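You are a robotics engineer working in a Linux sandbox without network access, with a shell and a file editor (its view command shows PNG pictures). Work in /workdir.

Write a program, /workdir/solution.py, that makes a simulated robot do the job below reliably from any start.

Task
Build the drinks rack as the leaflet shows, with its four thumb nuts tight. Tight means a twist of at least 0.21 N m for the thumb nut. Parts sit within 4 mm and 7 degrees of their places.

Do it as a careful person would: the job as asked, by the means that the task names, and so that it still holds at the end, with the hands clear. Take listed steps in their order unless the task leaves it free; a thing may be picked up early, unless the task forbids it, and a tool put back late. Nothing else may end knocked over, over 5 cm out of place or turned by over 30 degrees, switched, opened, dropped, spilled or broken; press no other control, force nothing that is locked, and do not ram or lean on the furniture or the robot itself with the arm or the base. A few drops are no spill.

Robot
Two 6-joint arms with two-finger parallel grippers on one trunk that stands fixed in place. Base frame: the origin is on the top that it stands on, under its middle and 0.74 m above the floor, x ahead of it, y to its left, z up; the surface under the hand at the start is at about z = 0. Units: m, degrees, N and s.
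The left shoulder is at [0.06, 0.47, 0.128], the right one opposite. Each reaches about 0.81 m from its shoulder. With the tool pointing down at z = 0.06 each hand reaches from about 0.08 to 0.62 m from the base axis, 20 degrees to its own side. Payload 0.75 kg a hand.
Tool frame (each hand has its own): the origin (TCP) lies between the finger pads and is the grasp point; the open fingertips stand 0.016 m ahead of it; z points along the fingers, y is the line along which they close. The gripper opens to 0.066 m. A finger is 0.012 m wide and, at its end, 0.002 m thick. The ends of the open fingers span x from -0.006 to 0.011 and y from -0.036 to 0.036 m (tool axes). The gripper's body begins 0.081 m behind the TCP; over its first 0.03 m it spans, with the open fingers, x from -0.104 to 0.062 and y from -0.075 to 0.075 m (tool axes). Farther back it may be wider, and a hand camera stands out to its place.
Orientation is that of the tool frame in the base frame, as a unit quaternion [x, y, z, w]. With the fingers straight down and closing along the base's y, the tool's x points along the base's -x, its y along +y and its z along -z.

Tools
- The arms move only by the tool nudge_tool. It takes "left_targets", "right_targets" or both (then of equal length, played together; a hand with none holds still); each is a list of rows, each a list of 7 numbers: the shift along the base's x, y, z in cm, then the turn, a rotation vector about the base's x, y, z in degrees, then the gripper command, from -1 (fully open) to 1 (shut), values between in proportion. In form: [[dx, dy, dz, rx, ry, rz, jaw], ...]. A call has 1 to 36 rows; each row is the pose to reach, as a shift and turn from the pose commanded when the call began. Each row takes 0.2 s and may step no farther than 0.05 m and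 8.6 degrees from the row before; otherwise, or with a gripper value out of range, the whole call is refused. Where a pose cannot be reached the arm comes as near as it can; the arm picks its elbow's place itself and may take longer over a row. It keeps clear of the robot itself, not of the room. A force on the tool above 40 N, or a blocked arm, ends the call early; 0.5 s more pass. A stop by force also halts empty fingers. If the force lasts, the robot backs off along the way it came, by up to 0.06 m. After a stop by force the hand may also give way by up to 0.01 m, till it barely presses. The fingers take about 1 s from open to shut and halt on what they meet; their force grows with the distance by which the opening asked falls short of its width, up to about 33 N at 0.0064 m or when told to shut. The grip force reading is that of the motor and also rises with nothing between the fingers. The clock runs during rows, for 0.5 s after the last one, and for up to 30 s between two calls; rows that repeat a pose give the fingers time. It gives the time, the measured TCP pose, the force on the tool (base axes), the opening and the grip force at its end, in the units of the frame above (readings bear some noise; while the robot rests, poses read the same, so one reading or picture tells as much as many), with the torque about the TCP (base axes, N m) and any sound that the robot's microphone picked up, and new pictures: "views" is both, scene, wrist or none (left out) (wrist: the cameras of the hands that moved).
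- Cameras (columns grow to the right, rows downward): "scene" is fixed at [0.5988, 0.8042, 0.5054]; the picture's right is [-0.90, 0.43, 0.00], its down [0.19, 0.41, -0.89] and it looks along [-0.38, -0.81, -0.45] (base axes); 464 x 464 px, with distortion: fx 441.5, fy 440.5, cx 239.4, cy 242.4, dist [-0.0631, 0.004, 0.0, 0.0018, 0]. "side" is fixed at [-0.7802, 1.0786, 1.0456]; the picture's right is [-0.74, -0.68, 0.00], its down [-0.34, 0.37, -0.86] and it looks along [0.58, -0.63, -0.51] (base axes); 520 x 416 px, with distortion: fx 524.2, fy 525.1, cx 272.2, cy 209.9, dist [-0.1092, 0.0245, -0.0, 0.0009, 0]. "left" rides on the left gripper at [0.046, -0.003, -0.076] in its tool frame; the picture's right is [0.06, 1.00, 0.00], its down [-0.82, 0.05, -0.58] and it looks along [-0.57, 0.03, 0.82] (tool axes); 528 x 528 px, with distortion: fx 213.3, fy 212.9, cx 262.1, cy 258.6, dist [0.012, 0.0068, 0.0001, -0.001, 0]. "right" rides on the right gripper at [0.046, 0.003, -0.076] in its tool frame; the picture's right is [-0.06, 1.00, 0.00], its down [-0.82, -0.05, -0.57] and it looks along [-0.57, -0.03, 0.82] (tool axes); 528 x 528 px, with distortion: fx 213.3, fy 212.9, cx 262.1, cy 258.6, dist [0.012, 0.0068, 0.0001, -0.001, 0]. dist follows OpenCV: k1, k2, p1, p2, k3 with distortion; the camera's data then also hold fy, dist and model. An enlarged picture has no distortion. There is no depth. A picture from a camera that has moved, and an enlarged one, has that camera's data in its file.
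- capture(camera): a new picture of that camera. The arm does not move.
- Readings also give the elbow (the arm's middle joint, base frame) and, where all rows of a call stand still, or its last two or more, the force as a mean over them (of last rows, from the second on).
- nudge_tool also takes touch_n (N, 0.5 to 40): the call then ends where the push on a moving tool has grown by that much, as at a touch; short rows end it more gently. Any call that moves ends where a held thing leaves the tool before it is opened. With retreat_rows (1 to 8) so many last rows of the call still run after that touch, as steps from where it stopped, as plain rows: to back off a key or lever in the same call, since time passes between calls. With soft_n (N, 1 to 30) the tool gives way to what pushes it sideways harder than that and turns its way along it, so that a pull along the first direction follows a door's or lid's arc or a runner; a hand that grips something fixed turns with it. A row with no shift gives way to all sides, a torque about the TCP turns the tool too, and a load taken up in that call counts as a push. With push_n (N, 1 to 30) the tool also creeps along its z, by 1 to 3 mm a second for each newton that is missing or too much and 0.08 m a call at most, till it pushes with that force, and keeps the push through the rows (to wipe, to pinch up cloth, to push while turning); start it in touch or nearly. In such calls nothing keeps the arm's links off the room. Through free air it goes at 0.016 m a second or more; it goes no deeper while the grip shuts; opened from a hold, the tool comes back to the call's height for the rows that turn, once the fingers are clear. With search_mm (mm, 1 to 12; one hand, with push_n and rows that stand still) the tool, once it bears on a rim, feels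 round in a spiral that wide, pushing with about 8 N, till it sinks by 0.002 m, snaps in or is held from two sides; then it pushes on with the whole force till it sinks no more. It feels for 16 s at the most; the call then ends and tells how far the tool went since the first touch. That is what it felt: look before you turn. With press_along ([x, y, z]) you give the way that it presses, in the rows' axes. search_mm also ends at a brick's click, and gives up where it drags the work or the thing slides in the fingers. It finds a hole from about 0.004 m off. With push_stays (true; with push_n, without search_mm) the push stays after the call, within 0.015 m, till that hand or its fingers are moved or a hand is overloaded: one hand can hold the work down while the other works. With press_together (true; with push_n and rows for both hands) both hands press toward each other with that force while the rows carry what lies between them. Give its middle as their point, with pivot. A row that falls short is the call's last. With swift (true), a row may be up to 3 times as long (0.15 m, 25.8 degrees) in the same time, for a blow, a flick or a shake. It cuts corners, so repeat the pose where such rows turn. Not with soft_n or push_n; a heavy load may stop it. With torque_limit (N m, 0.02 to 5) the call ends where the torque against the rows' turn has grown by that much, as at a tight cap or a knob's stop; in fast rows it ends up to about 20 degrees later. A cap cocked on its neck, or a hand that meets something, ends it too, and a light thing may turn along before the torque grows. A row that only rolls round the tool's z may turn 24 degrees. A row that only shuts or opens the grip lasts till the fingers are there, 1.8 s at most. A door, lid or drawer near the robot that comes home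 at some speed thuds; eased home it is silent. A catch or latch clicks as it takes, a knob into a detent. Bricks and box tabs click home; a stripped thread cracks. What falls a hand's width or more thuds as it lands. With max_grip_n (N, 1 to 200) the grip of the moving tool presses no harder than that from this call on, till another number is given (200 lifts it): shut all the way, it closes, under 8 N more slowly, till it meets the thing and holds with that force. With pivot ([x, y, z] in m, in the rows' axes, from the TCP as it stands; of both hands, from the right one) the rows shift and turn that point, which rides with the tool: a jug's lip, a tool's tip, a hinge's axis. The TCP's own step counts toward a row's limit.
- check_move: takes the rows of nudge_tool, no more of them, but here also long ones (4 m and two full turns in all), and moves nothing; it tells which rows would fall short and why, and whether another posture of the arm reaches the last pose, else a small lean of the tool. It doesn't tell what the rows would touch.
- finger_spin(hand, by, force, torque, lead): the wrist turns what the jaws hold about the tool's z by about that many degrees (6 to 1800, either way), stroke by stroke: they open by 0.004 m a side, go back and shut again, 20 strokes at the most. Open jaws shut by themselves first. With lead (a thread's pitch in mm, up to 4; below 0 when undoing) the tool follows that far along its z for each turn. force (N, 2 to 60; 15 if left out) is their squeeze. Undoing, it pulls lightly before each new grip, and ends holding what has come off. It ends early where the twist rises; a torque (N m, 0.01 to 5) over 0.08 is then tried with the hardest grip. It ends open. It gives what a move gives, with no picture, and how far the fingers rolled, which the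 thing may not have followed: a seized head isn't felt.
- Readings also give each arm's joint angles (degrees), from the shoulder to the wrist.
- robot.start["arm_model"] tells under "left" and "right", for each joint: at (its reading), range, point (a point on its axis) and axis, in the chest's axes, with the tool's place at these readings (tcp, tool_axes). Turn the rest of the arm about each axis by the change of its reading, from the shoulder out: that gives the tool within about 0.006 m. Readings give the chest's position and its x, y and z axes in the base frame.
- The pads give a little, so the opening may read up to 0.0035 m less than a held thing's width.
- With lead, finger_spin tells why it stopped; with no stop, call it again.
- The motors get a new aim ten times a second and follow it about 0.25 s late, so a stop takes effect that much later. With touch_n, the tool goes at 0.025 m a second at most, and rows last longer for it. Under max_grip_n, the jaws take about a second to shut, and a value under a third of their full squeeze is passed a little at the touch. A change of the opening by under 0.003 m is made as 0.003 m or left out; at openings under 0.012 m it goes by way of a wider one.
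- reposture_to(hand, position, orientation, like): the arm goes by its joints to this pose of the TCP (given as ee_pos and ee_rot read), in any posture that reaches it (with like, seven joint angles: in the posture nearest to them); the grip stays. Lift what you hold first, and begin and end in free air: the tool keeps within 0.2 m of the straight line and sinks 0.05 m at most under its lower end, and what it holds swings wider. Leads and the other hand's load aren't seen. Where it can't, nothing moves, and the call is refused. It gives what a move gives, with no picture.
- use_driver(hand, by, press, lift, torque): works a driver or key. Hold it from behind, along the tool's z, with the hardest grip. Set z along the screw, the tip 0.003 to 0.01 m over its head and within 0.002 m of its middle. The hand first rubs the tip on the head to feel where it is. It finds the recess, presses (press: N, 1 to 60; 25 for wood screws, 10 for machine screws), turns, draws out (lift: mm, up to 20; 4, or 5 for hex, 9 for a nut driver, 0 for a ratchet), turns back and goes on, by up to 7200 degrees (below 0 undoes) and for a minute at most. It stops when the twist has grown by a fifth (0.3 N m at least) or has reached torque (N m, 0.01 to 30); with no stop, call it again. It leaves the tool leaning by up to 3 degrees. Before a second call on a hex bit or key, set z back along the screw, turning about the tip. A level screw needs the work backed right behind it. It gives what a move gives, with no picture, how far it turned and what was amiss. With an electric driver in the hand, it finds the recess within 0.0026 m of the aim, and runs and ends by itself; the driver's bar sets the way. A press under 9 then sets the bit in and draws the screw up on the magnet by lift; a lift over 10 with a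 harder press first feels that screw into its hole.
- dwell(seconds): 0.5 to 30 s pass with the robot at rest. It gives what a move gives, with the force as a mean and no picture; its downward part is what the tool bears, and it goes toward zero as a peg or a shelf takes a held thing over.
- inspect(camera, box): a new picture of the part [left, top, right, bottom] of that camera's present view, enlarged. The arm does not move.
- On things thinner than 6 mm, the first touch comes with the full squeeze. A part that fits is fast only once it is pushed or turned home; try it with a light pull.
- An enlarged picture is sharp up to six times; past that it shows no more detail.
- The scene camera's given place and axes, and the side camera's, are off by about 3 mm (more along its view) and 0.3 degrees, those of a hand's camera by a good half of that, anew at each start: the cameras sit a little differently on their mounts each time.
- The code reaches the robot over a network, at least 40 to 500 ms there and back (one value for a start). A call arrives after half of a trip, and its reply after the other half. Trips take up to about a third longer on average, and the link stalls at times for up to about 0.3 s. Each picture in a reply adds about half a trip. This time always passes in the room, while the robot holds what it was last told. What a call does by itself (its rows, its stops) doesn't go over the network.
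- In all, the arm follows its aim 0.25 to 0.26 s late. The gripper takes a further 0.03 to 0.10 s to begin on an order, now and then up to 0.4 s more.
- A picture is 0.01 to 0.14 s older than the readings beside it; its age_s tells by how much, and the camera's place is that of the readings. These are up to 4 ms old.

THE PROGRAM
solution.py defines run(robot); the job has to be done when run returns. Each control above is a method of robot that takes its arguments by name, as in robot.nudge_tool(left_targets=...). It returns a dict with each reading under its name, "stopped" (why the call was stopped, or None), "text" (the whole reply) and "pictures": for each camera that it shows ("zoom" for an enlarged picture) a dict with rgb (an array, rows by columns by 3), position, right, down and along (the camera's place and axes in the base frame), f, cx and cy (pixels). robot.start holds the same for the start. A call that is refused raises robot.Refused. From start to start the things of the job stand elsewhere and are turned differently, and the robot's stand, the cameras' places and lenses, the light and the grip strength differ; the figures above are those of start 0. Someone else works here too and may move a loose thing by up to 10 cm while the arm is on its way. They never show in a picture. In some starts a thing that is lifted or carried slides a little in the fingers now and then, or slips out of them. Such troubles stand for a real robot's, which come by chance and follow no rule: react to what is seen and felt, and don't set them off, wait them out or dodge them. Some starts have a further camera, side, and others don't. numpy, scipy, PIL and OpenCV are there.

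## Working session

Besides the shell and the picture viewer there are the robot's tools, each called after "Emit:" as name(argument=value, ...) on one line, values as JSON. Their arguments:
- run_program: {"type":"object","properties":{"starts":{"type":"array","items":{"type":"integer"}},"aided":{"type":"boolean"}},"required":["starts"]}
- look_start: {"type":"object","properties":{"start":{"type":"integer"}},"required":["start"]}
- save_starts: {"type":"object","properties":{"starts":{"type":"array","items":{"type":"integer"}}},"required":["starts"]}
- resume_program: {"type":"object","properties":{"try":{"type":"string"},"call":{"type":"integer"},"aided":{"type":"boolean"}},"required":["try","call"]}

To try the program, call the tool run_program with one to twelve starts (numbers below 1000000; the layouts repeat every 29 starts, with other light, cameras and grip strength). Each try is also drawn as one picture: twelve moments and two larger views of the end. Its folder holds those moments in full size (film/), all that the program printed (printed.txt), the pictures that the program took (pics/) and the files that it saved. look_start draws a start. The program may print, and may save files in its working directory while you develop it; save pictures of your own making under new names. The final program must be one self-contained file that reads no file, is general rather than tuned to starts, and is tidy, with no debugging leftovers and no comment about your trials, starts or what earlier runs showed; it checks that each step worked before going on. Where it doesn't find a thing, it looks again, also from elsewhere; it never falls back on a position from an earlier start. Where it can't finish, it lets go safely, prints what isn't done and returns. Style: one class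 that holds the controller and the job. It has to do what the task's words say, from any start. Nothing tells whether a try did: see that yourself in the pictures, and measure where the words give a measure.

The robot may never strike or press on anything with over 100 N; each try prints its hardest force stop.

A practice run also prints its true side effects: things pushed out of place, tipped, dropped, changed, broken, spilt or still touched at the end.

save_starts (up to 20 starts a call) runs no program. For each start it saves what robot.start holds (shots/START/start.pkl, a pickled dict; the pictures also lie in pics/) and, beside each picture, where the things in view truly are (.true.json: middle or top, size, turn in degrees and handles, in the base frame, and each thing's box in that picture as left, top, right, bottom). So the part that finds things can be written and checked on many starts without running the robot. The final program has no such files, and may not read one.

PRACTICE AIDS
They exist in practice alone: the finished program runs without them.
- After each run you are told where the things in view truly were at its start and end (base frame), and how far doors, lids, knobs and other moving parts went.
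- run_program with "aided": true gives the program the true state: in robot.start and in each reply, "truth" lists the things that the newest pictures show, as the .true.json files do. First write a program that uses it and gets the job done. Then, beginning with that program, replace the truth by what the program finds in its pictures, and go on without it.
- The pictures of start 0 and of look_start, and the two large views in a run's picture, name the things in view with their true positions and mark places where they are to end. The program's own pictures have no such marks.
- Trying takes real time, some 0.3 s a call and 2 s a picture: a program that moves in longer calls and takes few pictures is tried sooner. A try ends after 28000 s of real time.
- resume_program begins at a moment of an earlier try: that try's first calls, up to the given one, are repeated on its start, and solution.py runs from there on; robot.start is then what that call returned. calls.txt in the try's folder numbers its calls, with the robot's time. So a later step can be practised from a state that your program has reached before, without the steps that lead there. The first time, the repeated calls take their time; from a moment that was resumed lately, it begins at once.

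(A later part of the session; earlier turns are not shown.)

```bash
cd /workdir; ls dev; wc -l dev/*.py; ls runs/043_start16 | tr '\n' ' ' | head -c 3000
```

```text
Pdeck.pkl
__pycache__
arm.py
brief.sh
build.py
cal1.py
cal2.py
cal3.py
cal4.py
cal5.py
cm.py
core.py
deckway.py
devlog.py
ed.py
explib.py
eyes.py
fake.py
fr.py
geo.py
geo2.py
geo3.py
geom.py
head.txt
job.py
kin.py
models.py
montage.py
nuts.py
ov.py
plan.py
reach.py
replay.py
rs.py
rs2.py
search.py
shapes.py
sight.py
sim.py
skills.py
slides.py
t1.py
t_.py
tab.py
tile.py
tp.py
vis.py
    21 dev/arm.py
    26 dev/build.py
    19 dev/cal1.py
    14 dev/cal2.py
    19 dev/cal3.py
    45 dev/cal4.py
     9 dev/cal5.py
    37 dev/cm.py
   347 dev/core.py
    19 dev/deckway.py
    80 dev/devlog.py
     4 dev/ed.py
    28 dev/explib.py
    18 dev/eyes.py
    22 dev/fake.py
    17 dev/fr.py
    43 dev/geo.py
     7 dev/geo2.py
     7 dev/geo3.py
   122 dev/geom.py
   187 dev/job.py
    18 dev/kin.py
    33 dev/models.py
    15 dev/montage.py
    18 dev/nuts.py
    19 dev/ov.py
   397 dev/plan.py
    43 dev/reach.py
    18 dev/replay.py
    32 dev/rs.py
    25 dev/rs2.py
   292 dev/search.py
   107 dev/shapes.py
   182 dev/sight.py
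    76 dev/sim.py
   506 dev/skills.py
    15 dev/slides.py
    18 dev/t1.py
    43 dev/t_.py
    13 dev/tab.py
    15 dev/tile.py
    26 dev/tp.py
   148 dev/vis.py
  3150 total
calls.txt drop34.png drop460.png film film.png fit117.jpg fit118.jpg fit119.jpg fit120.jpg fit121.jpg fit122.jpg fit123.jpg fit124.jpg fit125.jpg fit126.jpg fit127.jpg fit128.jpg fit129.jpg fit130.jpg fit131.jpg fit132.jpg fit133.jpg fit134.jpg fit135.jpg fit136.jpg fit137.jpg fit138.jpg fit139.jpg fit140.jpg fit141.jpg fit142.jpg fit143.jpg fit144.jpg fit145.jpg fit146.jpg fit147.jpg fit148.jpg fit149.jpg fit150.jpg fit151.jpg fit152.jpg fit153.jpg fit154.jpg fit155.jpg fit156.jpg fit157.jpg fit158.jpg fit159.jpg fit160.jpg fit161.jpg fit162.jpg fit163.jpg fit164.jpg fit165.jpg fit166.jpg fit167.jpg fit168.jpg fit169.jpg fit170.jpg fit171.jpg fit172.jpg fit173.jpg fit174.jpg fit175.jpg fit176.jpg fit177.jpg fit178.jpg fit179.jpg fit180.jpg fit181.jpg fit182.jpg fit183.jpg fit184.jpg fit185.jpg fit186.jpg fit187.jpg fit188.jpg fit189.jpg fit190.jpg fit191.jpg fit192.jpg fit193.jpg fit194.jpg fit195.jpg fit196.jpg fit197.jpg fit198.jpg fit199.jpg fit200.jpg fit201.jpg fit202.jpg fit203.jpg fit204.jpg fit205.jpg fit206.jpg fit207.jpg fit208.jpg fit209.jpg fit210.jpg fit211.jpg fit212.jpg fit213.jpg fit214.jpg fit215.jpg fit216.jpg fit217.jpg fit218.jpg fit219.jpg fit220.jpg fit221.jpg fit222.jpg fit223.jpg fit224.jpg fit225.jpg fit226.jpg fit227.jpg fit228.jpg fit229.jpg fit230.jpg fit231.jpg fit232.jpg fit233.jpg fit234.jpg fit235.jpg fit236.jpg fit237.jpg fit238.jpg fit239.jpg fit240.jpg fit241.jpg fit242.jpg fit243.jpg fit244.jpg fit245.jpg fit246.jpg fit247.jpg fit248.jpg fit249.jpg fit250.jpg fit251.jpg fit252.jpg fit253.jpg fit254.jpg fit255.jpg fit256.jpg fit257.jpg fit258.jpg fit259.jpg fit260.jpg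 fit261.jpg fit262.jpg fit263.jpg fit264.jpg fit265.jpg fit266.jpg fit267.jpg fit268.jpg fit269.jpg fit270.jpg fit271.jpg fit272.jpg fit273.jpg fit274.jpg fit275.jpg fit276.jpg fit277.jpg fit278.jpg fit279.jpg fit280.jpg fit281.jpg fit282.jpg fit283.jpg fit284.jpg fit285.jpg fit286.jpg fit287.jpg fit288.jpg fit289.jpg fit290.jpg fit291.jpg fit292.jpg fit293.jpg fit294.jpg fit295.jpg fit296.jpg fit297.jpg fit298.jpg fit299.jpg fit300.jpg fit301.jpg fit302.jpg fit303.jpg fit304.jpg fit305.jpg fit306.jpg fit307.jpg fit308.jpg fit309.jpg fit310.jpg fit311.jpg fit312.jpg fit313.jpg fit314.jpg fit315.jpg fit316.jpg fit317.jpg fit318.jpg fit319.jpg fit320.jpg fit321.jpg fit322.jpg fit323.jpg fit324.jpg fit325.jpg fit326.jpg fit327.jpg fit328.jpg fit329.jpg fit330.jpg fit331.jpg fit332.jpg fit333.jpg fit334.jpg fit335.jpg fit336.jpg fit337.jpg fit338.jpg fit339.jpg fit340.jpg fit341.jpg fit342.jpg fit343.jpg fit344.jpg fit345.jpg fit346.jpg fit347.jpg fit348.jpg fit349.jpg fit350.jpg fit351.jpg fit352.jpg fit353.jpg fit354.jpg fit355.jpg fit356.jpg fit357.jpg fit358.jpg fit359.jpg fit360.jpg fit361.jpg fit362.jpg fit363.jpg fit364.jpg fit365.jpg fit366.jpg fit367.jpg fit368.jpg fit369.jpg fit370.jpg fit371.jpg fit372.jpg fit373.jpg fit374.jpg fit375.jpg fit376.jpg fit377.jpg fit378.jpg fit379.jpg fit380.jpg fit381.jpg fit382.jpg fit383.jpg fit384.jpg fit38
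```

```bash
cd /workdir/dev; cat geom.py shapes.py sight.py
```

```text
from contextlib import suppress
from functools import cache
from heapq import heappop, heappush
from itertools import islice, product, takewhile, zip_longest
from types import SimpleNamespace as Record

import cv2
import numpy as np
from scipy.spatial import ConvexHull
from scipy.spatial.distance import cdist
from scipy.spatial.transform import Rotation

MM, DEG = 1e-3, np.pi / 180
UP = np.array([0., 0., 1.])


# ---------------------------------------------------------------- poses

def unit(vectors):
    return vectors / (np.linalg.norm(vectors, axis=-1, keepdims=True) + 1e-12)


def turn(vector):
    return cv2.Rodrigues(np.asarray(vector, float))[0]


def turn_of(matrix):
    return Rotation.from_matrix(matrix[:3, :3]).as_rotvec()


def pose(place=(0, 0, 0), axes=None):
    T = np.eye(4)
    T[:3, 3] = place
    if axes is not None:
        T[:3, :3] = axes
    return T


def spin(axis, angle):
    """Rotation matrix about the x, y or z axis (0, 1, 2)."""
    R, i, j = np.eye(3), (axis + 1) % 3, (axis + 2) % 3
    R[i, i] = R[j, j] = np.cos(angle)
    R[j, i] = np.sin(angle)
    R[i, j] = -R[j, i]
    return R


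def inverse(T):
    return pose(-T[:3, :3].T @ T[:3, 3], T[:3, :3].T)


def apply(T, points):
    return np.asarray(points) @ T[:3, :3].T + T[:3, 3]


def twist(step, centre=np.zeros(3)):
    """The motion that turns by step[3:] about centre and shifts by step[:3]."""
    R = turn(step[3:])
    return pose(centre - R @ centre + step[:3], R)


def untwist(T, centre=np.zeros(3)):
    return np.r_[apply(T, centre) - centre, turn_of(T)]


def raised(T, height):
    return pose(height * UP) @ T


def pointing(yaw, tilt):
    """Tool axes with the fingers down, then leaned forward by tilt and turned by yaw."""
    return spin(2, yaw) @ spin(1, np.pi - tilt)


# ---------------------------------------------------------------- arm

UPPER_ARM, FOREARM, HAND = np.array([.0596, 0, .3]), .3, .1998
TOOL_AXES = spin(1, np.pi / 2)
JOINT_AXES = (2, 1, 1, 0, 1, 0)


def links(q):
    """Frames of the six links and of the tool, from the shoulder."""
    frames, T = [], np.eye(4)
    for offset, axis, angle in zip((0, 0, UPPER_ARM, (FOREARM, 0, 0), 0, 0), JOINT_AXES, q):
        T = T @ pose(offset, spin(axis, angle))
        frames.append(T)
    return frames + [T @ pose((HAND, 0, 0), TOOL_AXES)]


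def joints_for(T):
    """Joint angles (elbow up) for a tool pose given from the shoulder, or None."""
    wrist, upper = T[:3, 3] - HAND * T[:3, 2], np.hypot(UPPER_ARM[0], UPPER_ARM[2])
    span = np.sqrt(wrist @ wrist)
    if not .1 < span < upper + FOREARM - 1e-4:
        return None
    waist, rise = np.arctan2(wrist[1], wrist[0]), np.arcsin(wrist[2] / span)
    shoulder = (np.arcsin((upper ** 2 + span ** 2 - FOREARM ** 2) / (2 * upper * span))
                - rise - np.arctan2(UPPER_ARM[0], UPPER_ARM[2]))
    slope = np.arccos((FOREARM ** 2 + span ** 2 - upper ** 2) / (2 * FOREARM * span)) - rise
    M = (spin(2, waist) @ spin(1, slope)).T @ T[:3, :3] @ TOOL_AXES.T
    return np.array([waist, shoulder, slope - shoulder, np.arctan2(M[1, 0], -M[2, 0]),
                     np.arccos(np.clip(M[0, 0], -1, 1)), np.arctan2(M[0, 1], M[0, 2])])


def jacobian(q):
    frames = links(q)
    axes = np.array([T[:3, axis] for T, axis in zip(frames, JOINT_AXES)])
    levers = frames[6][:3, 3] - np.array([T[:3, 3] for T in frames[:6]])
    return np.c_[np.cross(axes, levers), axes].T


def gravity(q):
    """Rough torque of the arm's own weight on each joint."""
    frames = links(q)
    torque = np.zeros(6)
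    for link, mass, centre in ((1, .8, (.02, 0, .226)), (2, .74, (.19, 0, 0)), (5, .8, (.09, 0, .015))):
        at = apply(frames[link], centre)
        for j in range(link + 1):
            lever, axis = at - frames[j][:3, 3], frames[j][:3, JOINT_AXES[j]]
            torque[j] += 9.81 * mass * (lever[0] * axis[1] - lever[1] * axis[0])
    return torque
from geom import *

# ---------------------------------------------------------------- shapes (lengths in mm)

COLOURS = dict(table=(97, 115, 102), plate=(160, 161, 173), card=(163, 159, 155), wood=(145, 126, 100),
               nut=(50, 50, 50), divider=(170, 117, 124), red=(160, 72, 62), orange=(165, 110, 52),
               yellow=(178, 158, 57), green=(69, 130, 76), blue=(57, 92, 142), purple=(108, 82, 138),
               post=(150, 150, 163), sign=(175, 168, 162), wall=(88, 88, 95), stud=(120, 118, 118),
               hole=(18, 18, 18), finger=(45, 45, 45), unknown=(np.nan,) * 3)


def solid(corners, colour, rounding=0.):
    """A convex solid: its face planes, and its edges with the two faces that meet in each."""
    corners = np.asarray(corners, float) * MM
    hull = ConvexHull(corners)
    _, first, face = np.unique(np.round(hull.equations, 6) + 0., axis=0, return_index=True, return_inverse=True)
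    face = face.ravel()
    edges = np.array([(*np.delete(triangle, k), face[i], face[j]) for i, triangle in enumerate(hull.simplices)
                      for k, j in enumerate(hull.neighbors[i]) if face[i] < face[j]])
    return Record(planes=hull.equations[first] * [1, 1, 1, -1], edges=corners[edges[:, :2]], faces=edges[:, 2:],
                  colours=np.tile(COLOURS[colour], (len(first), 1)), corners=corners,
                  rounding=np.full(len(edges), rounding * MM))


def block(x, y, size_x, size_y, foot, top, colour, rounding=0.):
    return [solid([(x + a * size_x / 2, y + b * size_y / 2, z) for a in (-1, 1) for b in (-1, 1)
                   for z in (foot, top)], colour, rounding)]


def disc(x, y, width, foot, top, colour, sides=12):
    radius = width / (1 + np.cos(np.pi / sides))
    return [solid([(x + radius * np.cos(a), y + radius * np.sin(a), z)
                   for a in np.arange(sides) * 2 * np.pi / sides for z in (foot, top)], colour)]


def spokes(*drums):
    """Bars that, set down four times at 45 degrees, fill eight-sided drums (width, foot, top)."""
    return [block(0, 0, width, .42 * width, foot, top, 'unknown') for width, foot, top in drums]


def socket(x, y, size_x, size_y, foot, height, rim=1.5, chamfer=2.):
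    """Four walls, 3 mm thick, with a chamfered mouth."""
    top = foot + height
    cut = ((0, foot), (0, top), (rim, top), (3, top - chamfer), (3, foot))
    return [solid([(x + a * (size_x / 2 - inset), y + b * (size_y / 2 - inset), z) for a, b in ends
                   for inset, z in cut], 'wall')
            for ends in (((-1, -1), (-1, 1)), ((1, -1), (1, 1)), ((-1, -1), (1, -1)), ((-1, 1), (1, 1)))]


def shape(*pieces):
    """Joins pieces (lists of solids) into one shape; each piece also gives one box to keep clear of."""
    solids = [s for piece in pieces for s in piece]
    counts = [len(s.planes) for s in solids]
    first = np.cumsum([0] + counts[:-1])
    bounds = np.array([(c.min(0), c.max(0)) for c in (np.concatenate([s.corners for s in p]) for p in pieces)])
    joined = {key: np.concatenate([vars(s)[key] for s in solids])
              for key in ('planes', 'edges', 'colours', 'corners', 'rounding')}
    return Record(**joined, faces=np.concatenate([s.faces + k for s, k in zip(solids, first)]), first=first,
                  owner=np.repeat(np.arange(len(solids)), counts), boxes=bounds,
                  low=bounds[:, 0].min(0), high=bounds[:, 1].max(0))


FLOOR = 18
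TAG_SLOTS = [(-63, y) for y in (86, 0, -86)]
DIVIDER_SLOTS = [(2, y) for y in (43, -43)]
CORNERS = [(56, 145), (-56, 145), (56, -145), (-56, -145)]
SIGN_SLOT = (64, 0)
TRAY_DIVIDERS = [(-110, y) for y in (78, 26, -26, -78)]
TRAY_POSTS = [(90, y) for y in (87, 29, -29, -87)]
BAYS = ([socket(*at, 19, 43, FLOOR, 8) for at in TAG_SLOTS] + [socket(*at, 87, 12, FLOOR, 12) for at in DIVIDER_SLOTS])
POST_MARKS = [block(0, 0, *size, z, z + 10, 'nut')[0] for z in range(25, 126, 20) for size in ((20.2, 6), (6, 20.2))]
SHAPES = dict(
    clutter=shape(block(400, 0, 500, 1100, 0, 190, 'unknown')),
    heap=shape(block(0, 0, 200, 400, -400, 65, 'unknown')),
    table=shape(block(300, 0, 900, 1400, -20, 0, 'table')),
    room=shape(block(300, -680, 1600, 100, 0, 900, 'unknown'), block(750, 0, 100, 1600, 0, 900, 'unknown'),
               block(400, 900, 700, 560, 0, 150, 'unknown')),
    base=shape(block(0, 0, 150, 324, 4, FLOOR, 'plate'), *BAYS,
               *[socket(*at, 26.8, 26.8, FLOOR, 28, 1, 3) for at in CORNERS]),
    deck=shape(block(0, 0, 150, 324, FLOOR - 3, FLOOR, 'plate'), *BAYS, socket(*SIGN_SLOT, 12, 157, FLOOR, 12),
               *[block(x, 0, 3, 324, 0, FLOOR - 3, 'plate') for x in (-73.5, 73.5)],
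               *[disc(*at, 7.6, FLOOR - 3.05, FLOOR + .05, 'hole') for at in CORNERS]),
    tray=shape(block(-25, 0, 290, 230, 0, 8, 'wood'), socket(0, 0, 13, 159, 8, 10),
               *[socket(*at, 89, 13, 8, 10) for at in TRAY_DIVIDERS],
               *[socket(*at, 28.8, 28.8, 8, 22, 1, 3) for at in TRAY_POSTS]),
    leaflet=shape(block(2, 0, 4, 428, 0, 306, 'card')),
    pedestal=shape(*spokes((200, 0, 9), (132, 9, 78), (108, 78, 165))),
    housing=shape(block(-135, 0, 140, 130, 0, 58, 'unknown')),
    foot=shape(*spokes((104, 0, 46), (84, 46, 62), (66, 62, 100))),
    mast=shape(disc(0, 0, 40, 0, 800, 'unknown', 8)),
    hand=shape(block(0, 0, 56, 152, -114, -80, 'unknown'), block(-65, 0, 100, 56, -140, -88, 'unknown'),
               block(46, 0, 40, 48, -108, -66, 'unknown'), disc(0, 0, 84, -245, -114, 'unknown', 8)),
    grasp=shape(block(3, 0, 18, 76, 0, 16, 'unknown')),
    divider=shape(block(0, 0, 80, 5, 0, 50, 'divider', 1)),
    post=shape(block(0, 0, 20, 20, 0, 150, 'post', 1) + POST_MARKS, disc(0, 0, 5.8, 150, 166, 'stud', 8)),
    sign=shape(block(0, 0, 5, 150, 0, 60, 'sign', .5)),
    nut=shape(disc(0, 0, 28.3, 4, 16, 'nut', 20) + disc(0, 0, 18, 0, 4, 'nut') + disc(0, 0, 6.7, -.05, 16.05, 'hole')),
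    **{colour: shape(block(0, 0, 11.6, 35.6, 0, 30, colour, 1))
       for colour in ('red', 'orange', 'yellow', 'green', 'blue', 'purple')})
KNUCKLE = [(x, y, 1) for x in (11.6, -5.8) for y in (1.3, 8.1)]
FINGER = [(KNUCKLE + [(x, y, z) for x, z in ((9, 16), (-2, 15.5)) for y in (0, 2.3)], 'finger'),
          (KNUCKLE + [(21, 5, -40), (21.5, 24, -42), (-21, 6.5, -61), (-21, 28, -61), (22, 5, -61), (22, 28, -61)],
           'unknown'),
          ([(x, y, z) for x, z in ((20, -42), (25, -44), (28, -50), (28, -60), (18, -82), (-22, -82), (-21, -61))
            for y in (4.5, 29)], 'unknown')]
FINGERS = {side: shape(*[[solid(np.array(corners) * [1, side, 1], colour)] for corners, colour in FINGER])
           for side in (-1, 1)}
from shapes import *

# ---------------------------------------------------------------- matching shapes to pictures
# A scene is a list of (shape, pose in the camera's frame).

POINT_GAP = 6
CONTRAST = np.array([[1 / 3, 1 / 3, 1 / 3], [1.2, -1.2, 0], [.7, .7, -1.4]], np.float32).T


def project(view, points):
    return points[..., :2] / points[..., 2:] * view.f + view.centre


def rays(view, pixels):
    pixels = np.asarray(pixels, float)
    return np.concatenate([(pixels - view.centre) / view.f, np.ones(pixels.shape[:-1] + (1,))], -1)


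def cast(scene, directions, up):
    """Depth, shaded colour and scene index of what each ray meets first."""
    count = len(directions)
    depth, colour, who = np.full(count, np.inf), np.full((count, 3), np.nan), np.full(count, -1)
    for k, (form, T) in enumerate(scene):
        eye, way = -T[:3, 3] @ T[:3, :3], directions @ T[:3, :3] + 1e-9
        a, b = (form.low - 1e-4 - eye) / way, (form.high + 1e-4 - eye) / way
        near, far = np.minimum(a, b).max(1), np.maximum(a, b).min(1)
        i = np.flatnonzero((near < far) & (far > 0) & (near < depth))
        if not len(i):
            continue
        slope = (way[i] @ form.planes[:, :3].T).astype(np.float32)
        slope[slope == 0] = 1e-12
        reach = (form.planes[:, 3] - form.planes[:, :3] @ eye).astype(np.float32) / slope
        entry = np.where(slope < 0, reach, -np.inf)
        near = np.maximum.reduceat(entry, form.first, 1)
        far = np.minimum.reduceat(np.where(slope < 0, np.inf, reach), form.first, 1)
        near[(near > far) | (near <= 0)] = np.inf
        hit = near.min(1) < depth[i]
        face = np.where(form.owner == near[hit].argmin(1)[:, None], entry[hit], -np.inf).argmax(1)
        light = .6 + .4 * np.clip(form.planes[face, :3] @ (up @ T[:3, :3]), 0, 1)
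        depth[i[hit]], colour[i[hit]], who[i[hit]] = near[hit].min(1), form.colours[face] * light[:, None], k
    return depth, colour, who


def outline(view, scene, which, most=2400):
    """Points on the edges of the shapes `which` that should show, with the contrast expected across each."""
    found = []
    for k in which:
        form, T = scene[k]
        front = (form.planes[:, :3] @ (-T[:3, 3] @ T[:3, :3]) > form.planes[:, 3])[form.faces]
        normals = form.planes[form.faces, :3] @ T[:3, :3].T
        bend = (normals[:, 0] * normals[:, 1]).sum(1)
        shown = front.any(1) & (~front.all(1) | (bend < .85))
        ends, crease, corner = apply(T, form.edges[shown]), front.all(1)[shown], normals[shown].sum(1)
        run = ends[:, 1] - ends[:, 0]
        outward = unit(np.where(crease[:, None], corner, np.cross(ends[:, 0], run)))
        outward *= np.sign((outward * corner).sum(1))[:, None]
        inset = form.rounding[shown, None] * (outward - corner / (1 + bend[shown, None]))
        count = np.linalg.norm(run, axis=1) * view.f / np.maximum(ends[:, :, 2].mean(1), .05) / POINT_GAP
        count = np.clip(count, 1, 150).astype(int)
        j = np.repeat(np.arange(len(ends)), count)
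        share = (np.arange(count.sum()) - np.repeat(np.cumsum(count) - count, count) + .5) / count[j]
        found.append(np.c_[ends[j, 0] + share[:, None] * run[j], run[j], inset[j], crease[j], np.full(len(j), k)])
    found = np.concatenate(found)
    found = found[found[:, 2] > .02]
    pixels = project(view, found[:, :3])
    inside = np.flatnonzero(((pixels > 3) & (pixels < view.size - 4)).all(1))
    inside = inside[np.linspace(0, len(inside) - 1, min(len(inside), most)).astype(int)]
    points, run, inset, crease, owner = np.split(found[inside], [3, 6, 9, 10], 1)
    pixels = pixels[inside]
    across = unit((project(view, points + 1e-3 * run) - pixels)[:, ::-1] * [-1, 1])
    depth, colour, who = cast(scene, rays(view, np.r_[pixels - 1.5 * across, pixels + 1.5 * across, pixels]), view.up)
    before, after, _ = np.log(colour.reshape(3, -1, 3) + 8)
    change = (after - before) @ CONTRAST
    strength = np.linalg.norm(change, axis=1)
    keep = ((depth.reshape(3, -1)[2] > points[:, 2] - 5e-4) & (strength > .15)
            & (who.reshape(3, -1)[:2] == owner[:, 0]).any(0))
    points = (points + inset)[keep]
    return Record(points=points, pixels=project(view, points), across=across[keep], change=unit(change[keep]),
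                  strength=np.maximum(strength[keep], .25), crease=crease[keep, 0] > 0)


def edge_peaks(view, edge, reach):
    """Offsets and weights of the matching colour steps across each outline point."""
    steps = np.arange(-reach - 3, reach + 4)
    along, profile = edge.across[:, ::-1] * [1, -1], 0
    for k in range(-2, 3):
        at = ((edge.pixels + k * along)[:, None] + steps[:, None] * edge.across[:, None]).astype(np.float32)
        profile = profile + cv2.remap(view.image, at[..., 0], at[..., 1], cv2.INTER_LINEAR,
                                      borderMode=cv2.BORDER_REPLICATE)
    rise = 2 * (profile[:, 3:-1] - profile[:, 1:-3]) / (profile[:, 4:] + profile[:, :-4])
    rise = np.einsum('psc,pc->ps', rise, edge.change @ CONTRAST.T)
    rise = np.maximum(rise, -rise * np.where(edge.crease, .7, .25)[:, None])
    a, b, c = rise[:, :-2], rise[:, 1:-1], rise[:, 2:]
    offset = steps[3:-3] + np.clip(.5 * (a - c) / np.minimum(a - 2 * b + c, -1e-6), -.5, .5)
    return offset, np.where((b >= a) & (b > c) & (b > .05), np.minimum(b / (.4 * edge.strength[:, None]), 1), 0)


def slide(view, edge, centre, doubt):
    """The likeliest pixels of the outline: each of a few bendings that doubt allows is slid over the picture."""
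    root = np.linalg.cholesky(doubt)
    motion = image_motion(view, edge.points, centre) @ root
    shift = motion.mean(0)
    reach = float(np.clip(3 * np.linalg.norm(shift, axis=1).max(), 6, 110))
    stride = max(1, round(reach / 18))
    _, sizes, modes = np.linalg.svd((motion - shift).reshape(-1, 6) / np.sqrt(len(motion)), full_matrices=False)
    counts = np.minimum((sizes[:2] / max(stride, 1.5)).astype(int), (3, 2))
    image = np.log(cv2.GaussianBlur(view.image, (0, 0), .7 * stride + .3)[::stride, ::stride]) @ CONTRAST
    reach = int(reach / stride)
    pad = reach + 40
    slopes = np.pad(np.dstack([cv2.Sobel(image, -1, 1, 0, scale=.25), cv2.Sobel(image, -1, 0, 1, scale=.25)]),
                    ((pad, pad), (pad, pad), (0, 0)))
    some = np.linspace(0, len(edge.pixels) - 1, min(len(edge.pixels), 150)).astype(int)
    weights = (np.c_[edge.change * edge.across[:, :1], edge.change * edge.across[:, 1:]]
               / (.25 * edge.strength[:, None]))[some].astype(np.float32)
    against = np.where(edge.crease[some], .6, -.3).astype(np.float32)
    moves = stride * np.dstack(np.meshgrid(*[np.arange(-reach, reach + 1)] * 2))
    spread = np.linalg.inv(shift @ shift.T + 9 * np.eye(2))
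    places = []
    for amounts in product(*[np.arange(-n, n + 1) * 2.6 / (n + .5) for n in counts]):
        pixels = project(view, apply(twist(root @ (amounts @ modes[:2]), centre), edge.points))
        cells = np.clip(np.round(pixels[some] / stride).astype(int) + pad, reach, len(slopes) - reach - 1)
        score = np.array([slopes[y - reach:y + reach + 1, x - reach:x + reach + 1] @ w
                          for (x, y), w in zip(cells, weights)]).clip(-1, 1)
        score = np.where(score > 0, score, -score * against[:, None, None]).mean(0)
        score -= .012 * (((moves @ spread) * moves).sum(2) + np.dot(amounts, amounts))
        best = np.unravel_index(score.argmax(), score.shape)
        places.append((score[best], pixels + moves[best]))
    return [pixels for _, pixels in sorted(places, key=lambda place: -place[0])[:4]]


def image_motion(view, points, centre):
    """How the pixels of points change with a twist about centre."""
    J = np.zeros((len(points), 2, 3))
    J[:, 0, 0] = J[:, 1, 1] = 1
    J[:, :, 2] = -points[:, :2] / points[:, 2:]
    J *= view.f / points[:, 2, None, None]
    return np.concatenate([J, np.cross((points - centre)[:, None], J)], 2)


def match(view, scene, which, centre, doubt):
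    """The twist about centre, of covariance doubt, that lays the shapes `which` on the picture.

    Also gives the information that the picture holds on it, and the share of the outline that was found."""
    prior, first = np.linalg.inv(doubt), outline(view, scene, which)
    best = Record(step=np.zeros(6), information=0 * prior, score=0., count=len(first.points), edge=first)
    if best.count < 12:
        return best
    J = image_motion(view, first.points, centre)
    reach = 3 * np.sqrt(np.einsum('pia,ab,pib->pi', J, doubt, J).mean(0).max())
    for goal in slide(view, first, centre, doubt) + [None] if reach > 8 else [None]:
        M, edge = np.eye(4), first
        for _ in range(3 * (goal is not None)):
            points = apply(M, first.points)
            J = image_motion(view, points, centre).reshape(-1, 6)
            pull = J.T @ (goal - project(view, points)).ravel() / len(points) - prior @ untwist(M, centre)
            M = twist(np.linalg.solve(J.T @ J / len(points) + prior, pull), centre) @ M
        for stage, widths in enumerate(((6, 4, 2.5) if reach > 8 else (4, 2.5), (2, 1.3, .8))):
            if stage or goal is not None:
                edge = outline(view, [(form, M @ T if k in which else T) for k, (form, T) in enumerate(scene)], which)
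            if len(edge.points) < 12:
                break
            rest, each = apply(inverse(M), edge.points), np.arange(len(edge.points))
            offset, quality = edge_peaks(view, edge, int(3 * widths[0]) + 1)
            for width in np.repeat(widths, 3):
                points = apply(M, rest)
                miss = offset - ((project(view, points) - edge.pixels) * edge.across).sum(1)[:, None]
                weight = quality / (1 + (miss / width) ** 2 / 2) ** 2
                miss, weight = miss[each, weight.argmax(1)], weight.max(1)
                J = (image_motion(view, points, centre) * edge.across[:, :, None]).sum(1)
                scaled = weight / (max(width, 1) ** 2 * max(1, len(weight) / 100))
                information = J.T @ (scaled[:, None] * J)
                pull = J.T @ (scaled * miss) - prior @ untwist(M, centre)
                M = twist(np.linalg.solve(information + prior, pull), centre) @ M
        else:
            edge.found = (np.abs(miss) < max(1.2, .35 * MM * view.f / points[:, 2].mean())) & (weight > .1)
            edge.at = project(view, apply(M, rest))
            if edge.found.mean() > best.score:
                best = Record(step=untwist(M, centre), information=information, score=edge.found.mean(),
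                              count=len(miss), edge=edge)
            if best.score > .8:
                break
    return best
```

```bash
cd /workdir/dev; cat core.py
```

```text
from sight import *

# ---------------------------------------------------------------- the arms' figures

JOINT_LOW = np.array([-150, -60, -69, -140, 14, -168]) * DEG
JOINT_HIGH = np.array([150, 66, 80, 140, 122, 168]) * DEG
STIFFNESS = np.array([43, 265, 227, 10.4, 37, 10.4])
FULL_OPEN = .066
# What is estimated for each arm: joint offsets, the stand's place, the camera's mount, and
# joint offsets that hold only near the present posture.
OFFSET, STAND, MOUNT, LOCAL = slice(0, 6), slice(6, 12), slice(12, 18), slice(18, 24)
ARM_DOUBT = np.r_[np.array([1, 1, 1, 2.5, 2.5, 2.5]) * DEG, [5 * MM, 4 * MM, 2 * MM], [.35 * DEG] * 3,
                  [2 * MM] * 3, [.2 * DEG] * 3, np.array([.04, .04, .05, .12, .12, .12]) * DEG]
# A joint trails its command by: bias + direction * (friction + rubbing * |torque|) + give * torque.
TRAIL = np.array([[0, .26, 0, 0], [0, .15, .08, 0], [0, .35, 0, 0], [0, .13, 0, 0], [0, .1, 0, 0], [0, .28, 0, 0]]) * DEG
TRAIL_DOUBT = np.array([[.1, .1, 0, 0], [.6, .12, .03, .15], [.5, .1, 0, .1], [.3, .06, 0, 1], [.3, .06, 0, .6],
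                        [.1, .1, 0, 0]]) * DEG


def doubts(across, height, tilt, yaw):
    """Standard deviations of a pose, given in mm and degrees."""
    return np.array([across * MM, across * MM, height * MM, tilt * DEG, tilt * DEG, yaw * DEG])


def middle_of(thing):
    return (thing.shape.low + thing.shape.high) / 2


def carry_over(T, centre):
    """Turns a small twist in the frame T into a twist about centre in the outer frame."""
    R, A = T[:3, :3], np.zeros((6, 6))
    A[:3, :3] = A[3:, 3:] = R
    A[:3, 3:] = np.cross(R.T, centre - T[:3, 3]).T
    return A


class Core:
    def wake_up(self, robot):
        self.robot = robot
        self.everything, self.caution = [], 0
        self.doubt = np.zeros((0, 0))
        self.left, self.right = self.arms = [self.new_arm(name) for name in ('left', 'right')]
        self.take_readings(robot.start)
        for arm in self.arms:
            picture = robot.start['pictures'][arm.name]
            arm.mount = inverse(pose(arm.shoulder) @ links(arm.q)[6]) @ self.camera_pose(picture)
            arm.lens = Record(f=picture['f'], centre=np.array([picture['cx'], picture['cy']]),
                              size=len(picture['rgb']))
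            arm.seen_at = arm.q

    def log(self, *a):
        pass

    # ------------------------------------------------------------ what is believed

    def new_states(self, deviations):
        start = len(self.doubt)
        self.doubt = np.pad(self.doubt, (0, len(deviations)))
        self.doubt[start:, start:] = np.diag(deviations ** 2)
        return np.arange(start, len(self.doubt))

    def new_arm(self, name):
        start = self.robot.start
        shoulder = np.add(start['chest position'], start['arm_model'][name]['point'][1])
        return Record(name=name, kind='arm', shoulder=shoulder, shape=SHAPES['grasp'], T=None, aim=None, rest=None, lost=True,
                      errors=np.zeros(len(ARM_DOUBT)), states=self.new_states(ARM_DOUBT), opening=FULL_OPEN,
                      fingers_seen=False, light=0., idle=[.07], trail=TRAIL.copy(),
                      trail_doubt=np.array([np.diag(row ** 2) for row in TRAIL_DOUBT]))

    def new_thing(self, kind, T=None, deviations=np.zeros(6), parent=None):
        thing = Record(kind=kind, shape=SHAPES[kind], states=self.new_states(np.zeros(6)), parent=None, T=None,
                       last=None, errand=None, fallen=False)
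        self.everything.append(thing)
        if T is not None:
            self.believe(thing, T, deviations, parent)
        return thing

    @property
    def things(self):
        """The things whose place is known."""
        return [thing for thing in self.everything if self.known(thing)]

    def known(self, thing):
        return thing is None or thing.kind == 'arm' or thing.T is not None and self.known(thing.parent)

    def believe(self, thing, T, deviations, parent=None, frame=None):
        """Sets a thing at T in its parent, forgetting what was known of its pose."""
        thing.T, thing.parent = T, parent
        self.doubt[thing.states] = self.doubt[:, thing.states] = 0
        self.loosen(thing, deviations, frame)

    def loosen(self, thing, deviations, frame=None):
        """Adds to the doubt on a thing's pose; the deviations hold in frame (the parent's axes at the thing)."""
        A = carry_over(inverse(thing.T) @ (pose(thing.T[:3, 3]) if frame is None else frame), np.zeros(3))
        self.doubt[np.ix_(thing.states, thing.states)] += A * deviations ** 2 @ A.T

    def lose(self, thing, fallen=False):
        thing.last, thing.T, thing.parent = self.where(thing), None, None
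        thing.fallen |= fallen

    def held(self, arm):
        return next((thing for thing in self.things if thing.parent is arm), None)

    @staticmethod
    def holds(arm):
        return max(arm.grip.width - 4.5 * MM, MM) < arm.width < arm.grip.width + 3 * MM

    def where(self, thing):
        if thing is None:
            return np.eye(4)
        return self.frames(thing, thing.q)[6] if thing.kind == 'arm' else self.where(thing.parent) @ thing.T

    def family(self, thing):
        """The thing with all that stands on it, or an arm with what it holds."""
        return [thing] + [t for child in self.things if child.parent is thing for t in self.family(child)]

    def stand(self, arm):
        return pose(arm.shoulder) @ twist(arm.errors[STAND])

    def frames(self, arm, q):
        """Where the links and the tool truly are when the joints read q."""
        return self.stand(arm) @ np.array(links(q + arm.errors[OFFSET] + arm.errors[LOCAL]))

    def posture(self, arm, T, margin=0.):
        """The joint readings that truly bring the tool to T, or None if it is out of reach."""
        q = joints_for(inverse(self.stand(arm)) @ T)
        if q is not None:
            q = q - arm.errors[OFFSET] - arm.errors[LOCAL]
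            if (q > JOINT_LOW + margin).all() and (q < JOINT_HIGH - margin).all():
                return q
        return None

    def sensitivity(self, thing, centre):
        """How a thing or a tool moves (a twist about centre) with each of the estimated figures."""
        J = np.zeros((6, len(self.doubt)))
        while thing is not None and thing.kind != 'arm':
            J[:, thing.states] = carry_over(self.where(thing), centre)
            thing = thing.parent
        if thing is not None:
            joints = np.array([carry_over(T, centre)[:, 3 + axis]
                               for T, axis in zip(self.frames(thing, thing.q), JOINT_AXES)]).T
            J[:, thing.states[OFFSET]] = J[:, thing.states[LOCAL]] = joints
            J[:, thing.states[STAND]] = carry_over(self.stand(thing), centre)
        return J

    # ------------------------------------------------------------ seeing

    @staticmethod
    def camera_pose(picture):
        U, _, V = np.linalg.svd(np.c_[picture['right'], picture['down'], picture['along']])
        return pose(picture['position'], U @ V)

    def camera(self, arm, tool=None):
        return (self.where(arm) if tool is None else tool) @ arm.mount @ twist(arm.errors[MOUNT])

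    def photograph(self, arm, points=None, border=.012):
        """A picture of the hand's camera, enlarged to show the given points."""
        size = arm.lens.size
        box = [0, 0, size, size]
        if points is not None:
            points = apply(inverse(self.camera(arm)), points)
            points[:, 2] = np.maximum(points[:, 2], .02)
            pixels, extra = project(arm.lens, points), arm.lens.f * border / points[:, 2:]
            low, high = np.clip((pixels - extra).min(0), 0, size), np.clip((pixels + extra).max(0), 0, size)
            side = int(np.clip((high - low).max(), size / 4, size))
            corner = np.clip((low + high - side) / 2, 0, size - side).astype(int)
            box = [*corner.tolist(), *(corner + side).tolist()]
        picture = self.robot.inspect(camera=arm.name, box=box)['pictures']['zoom']
        q = joints_for(pose(-arm.shoulder) @ self.camera_pose(picture) @ inverse(arm.mount))
        arm.q = arm.q if q is None else q
        for each in self.arms:
            self.fade(each)
        view = Record(arm=arm, f=picture['f'], centre=np.array([picture['cx'], picture['cy']]),
                      size=np.array(picture['rgb'].shape[1::-1]), up=self.camera(arm)[2, :3],
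                      image=cv2.GaussianBlur(picture['rgb'].astype(np.float32), (0, 0), .6) + 8)
        self.log('picture', view, picture)
        return view

    def fade(self, arm):
        """Forgets the local joint offsets as far as the arm has moved since the last picture."""
        keep, local = np.exp(-np.abs(arm.q - arm.seen_at).sum() / .5), arm.states[LOCAL]
        arm.seen_at = arm.q
        arm.errors[LOCAL] *= keep
        self.doubt[local] *= keep
        self.doubt[:, local] *= keep
        self.doubt[local, local] += (1 - keep ** 2) * ARM_DOUBT[LOCAL] ** 2

    def other(self, arm):
        return self.right if arm is self.left else self.left

    def scene(self, arm, tool=None):
        """All known shapes in the frame of this hand's camera: the things first, then its own fingers."""
        other, tool = self.other(arm), self.where(arm) if tool is None else tool
        shapes = [(thing.shape, self.where(thing)) for thing in self.things]
        shapes += [(FINGERS[side], T @ pose((0, side * hand.width / 2, 0)))
                   for hand, T in ((arm, tool), (other, self.where(other))) for side in (-1, 1)]
        shapes += [(SHAPES['table'], np.eye(4)), (SHAPES['hand'], self.where(other))]
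        to_camera = inverse(self.camera(arm, tool))
        return [(form, to_camera @ T) for form, T in shapes]

    def compare(self, view, thing):
        """Matches a thing with what stands on it, or the hand's own fingertips, to the picture."""
        arm, camera = view.arm, self.camera(view.arm)
        centre = apply(self.where(thing), middle_of(thing))
        J = self.sensitivity(thing, centre) - self.sensitivity(arm, centre)
        J[:, arm.states[MOUNT]] -= carry_over(camera, centre)
        J = carry_over(pose(axes=camera[:3, :3].T), np.zeros(3)) @ J
        doubt = J @ self.doubt @ J.T + np.diag(doubts(.15, .25, .08, .08) ** 2)
        group = self.family(thing)
        which = [k for k, t in enumerate(self.things + [arm, arm]) if any(t is member for member in group)]
        fit = match(view, self.scene(arm), which, apply(inverse(camera), centre), doubt)
        fit.J, fit.doubt, fit.T = J, doubt, thing.T
        fit.surprise = np.sqrt(fit.step @ np.linalg.solve(doubt, fit.step))
        return fit

    def accept(self, fit):
        """Corrects all beliefs by a match."""
        prior = np.linalg.inv(fit.doubt)
        gain = self.doubt @ fit.J.T @ prior
        self.doubt -= gain @ (fit.doubt - np.linalg.inv(fit.information + prior)) @ gain.T
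        self.doubt = (self.doubt + self.doubt.T) / 2
        change = gain @ fit.step
        for arm in self.arms:
            arm.errors += change[arm.states]
        for thing in self.things:
            thing.T = thing.T @ twist(change[thing.states])

    def measure(self, view, thing, guesses=(), least=.6, count=12, enough=1.):
        """Looks for a thing where it is believed to be, and at the guesses. True if the picture shows it."""
        believed, best, thing.astray = thing.T, None, True
        for thing.T in (believed, *guesses):
            fit = self.compare(view, thing)
            fit.good = fit.score > least and fit.count >= count and fit.surprise < 6
            thing.astray &= fit.score < .35 and fit.count >= count
            self.log('measure', view, thing, fit)
            if fit.good and (best is None or fit.score > best.score + .02):
                best = fit
                if fit.score > enough:
                    break
        thing.T = believed if best is None else best.T
        if best is not None:
            self.accept(best)
        return best is not None

    # ------------------------------------------------------------ moving

    def take_readings(self, reply):
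        for arm in self.arms:
            axes = Rotation.from_quat(reply[arm.name + '_ee_rot']).as_matrix()
            q = joints_for(pose(np.array(reply[arm.name + '_ee_pos']) - arm.shoulder, axes))
            arm.q = arm.q if q is None else q
            arm.width = reply[arm.name + '_gripper_width']
            arm.squeeze = reply[arm.name + '_finger_force']
        self.reply = reply

    def reposture(self, arm, q):
        """Goes to q by an absolute command, after which the commanded pose is known again."""
        T = pose(arm.shoulder) @ links(q)[6]
        mirror = -1 if arm is self.left else 1
        like = np.array([mirror * q[0], q[1], 0, q[2] + np.pi / 2, mirror * q[3], q[4], mirror * q[5]]) / DEG
        self.take_readings(self.robot.reposture_to(
            hand=arm.name, position=T[:3, 3].tolist(), orientation=Rotation.from_matrix(T[:3, :3]).as_quat().tolist(),
            like=like.tolist()))
        arm.aim, arm.rest, arm.lost = q, q, False

    @staticmethod
    def trail_terms(q, direction):
        torque = gravity(q)
        return np.c_[np.ones(6), direction, direction * np.abs(torque), torque - [0, 3, 3.8, 0, 0, 0]]

    def resting_aim(self, arm, q=None):
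        """The command that holds the arm at q, or where it is, with no joint straining against its friction."""
        q = arm.q if q is None else q
        return q + (arm.trail * self.trail_terms(q, np.zeros(6))).sum(1)

    @staticmethod
    def targets(origin, postures, opening):
        """Rows for the robot's tools: the shifts and turns from the posture origin to the postures."""
        origin = links(origin)[6]
        return [[*(100 * (T - origin)[:3, 3]).tolist(), *(turn_of(T @ inverse(origin)) / DEG).tolist(),
                 1 - 2 * opening / FULL_OPEN] for T in (links(q)[6] for q in postures)]

    def play(self, arm, aims, **options):
        """Sends the commanded postures as rows. False if the arm was stopped on its way."""
        if arm.aim is None:
            arm.aim, arm.lost = self.resting_aim(arm), True
        rows, last = [], arm.aim
        for aim in aims:
            count, widest = 1, 8 * DEG if (aim - last)[:5].any() else 22 * DEG
            while True:
                poses = [links(last + (aim - last) * k / count)[6] for k in range(count + 1)]
                steps = np.array([np.r_[(b - a)[:3, 3], turn_of(b @ inverse(a))] for a, b in zip(poses, poses[1:])])
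                size = max(np.linalg.norm(steps[:, :3], axis=1).max() / .045,
                           np.linalg.norm(steps[:, 3:], axis=1).max() / widest)
                if size < 1:
                    break
                count = int(count * size) + 1
            rows += [last + (aim - last) * (k + 1) / count for k in range(count)]
            last = aim
        while rows:
            targets = list(takewhile(lambda row: np.linalg.norm(row[3:6]) < 160,
                                     self.targets(arm.aim, rows[:36], arm.opening)))
            reply = self.robot.nudge_tool(**{arm.name + '_targets': targets}, views='none', **options)
            self.take_readings(reply)
            arm.aim, rows = rows[len(targets) - 1], rows[len(targets):]
            self.log('reply', arm, reply)
            arm.stop = reply['stopped'] or ('out of reach' if 'out of reach' in reply['text'] else '')
            if "robot's body" in reply['text']:
                self.caution = min(self.caution + 3 * MM, 15 * MM)
            if arm.stop:
                arm.aim = None
                self.take_readings(self.robot.dwell(seconds=1))
                arm.rest = self.resting_aim(arm)
            thing = self.held(arm)
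            if thing is not None and not self.holds(arm):
                self.lose(thing, fallen=True)
                raise RuntimeError(f'the {thing.kind} slipped out of the fingers')
            if arm.stop:
                return False
        return True

    def follow(self, arm, path, push=None, free=True):
        """Moves through the postures of path, leading each joint by what it is expected to trail.

        With push, the tool presses with that force at the end."""
        start, last, aims, direction = arm.q, arm.q, [], np.zeros(6)
        for q in path:
            direction = np.clip(direction + (q - last) / (.04 * DEG), -1, 1)
            terms, last = self.trail_terms(q, direction), q
            aims.append(q + (arm.trail * terms).sum(1))
        if push is not None:
            lead = jacobian(last)[:3].T @ push / STIFFNESS
            aims += [aims[-1] + lead * share for share in (.5, 1, 1)]
        arm.rest = self.resting_aim(arm, last)
        if not self.play(arm, aims):
            return False
        if push is not None:
            arm.rest = self.resting_aim(arm)
        elif free:
            self.log('trail', arm, last, direction)
            for j in np.flatnonzero(np.abs(direction) == 1):
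                doubt = arm.trail_doubt[j]
                doubt[0, 0] += (.04 * DEG) ** 2 + (.25 * DEG) ** 2 * min(np.abs(last - start).sum(), 1)
                gain = doubt @ terms[j] / (terms[j] @ doubt @ terms[j] + (.1 * DEG) ** 2)
                arm.trail[j] += gain * np.clip(last[j] - arm.q[j], -3 * DEG, 3 * DEG)
                doubt -= np.outer(gain, terms[j] @ doubt)
        return True
```

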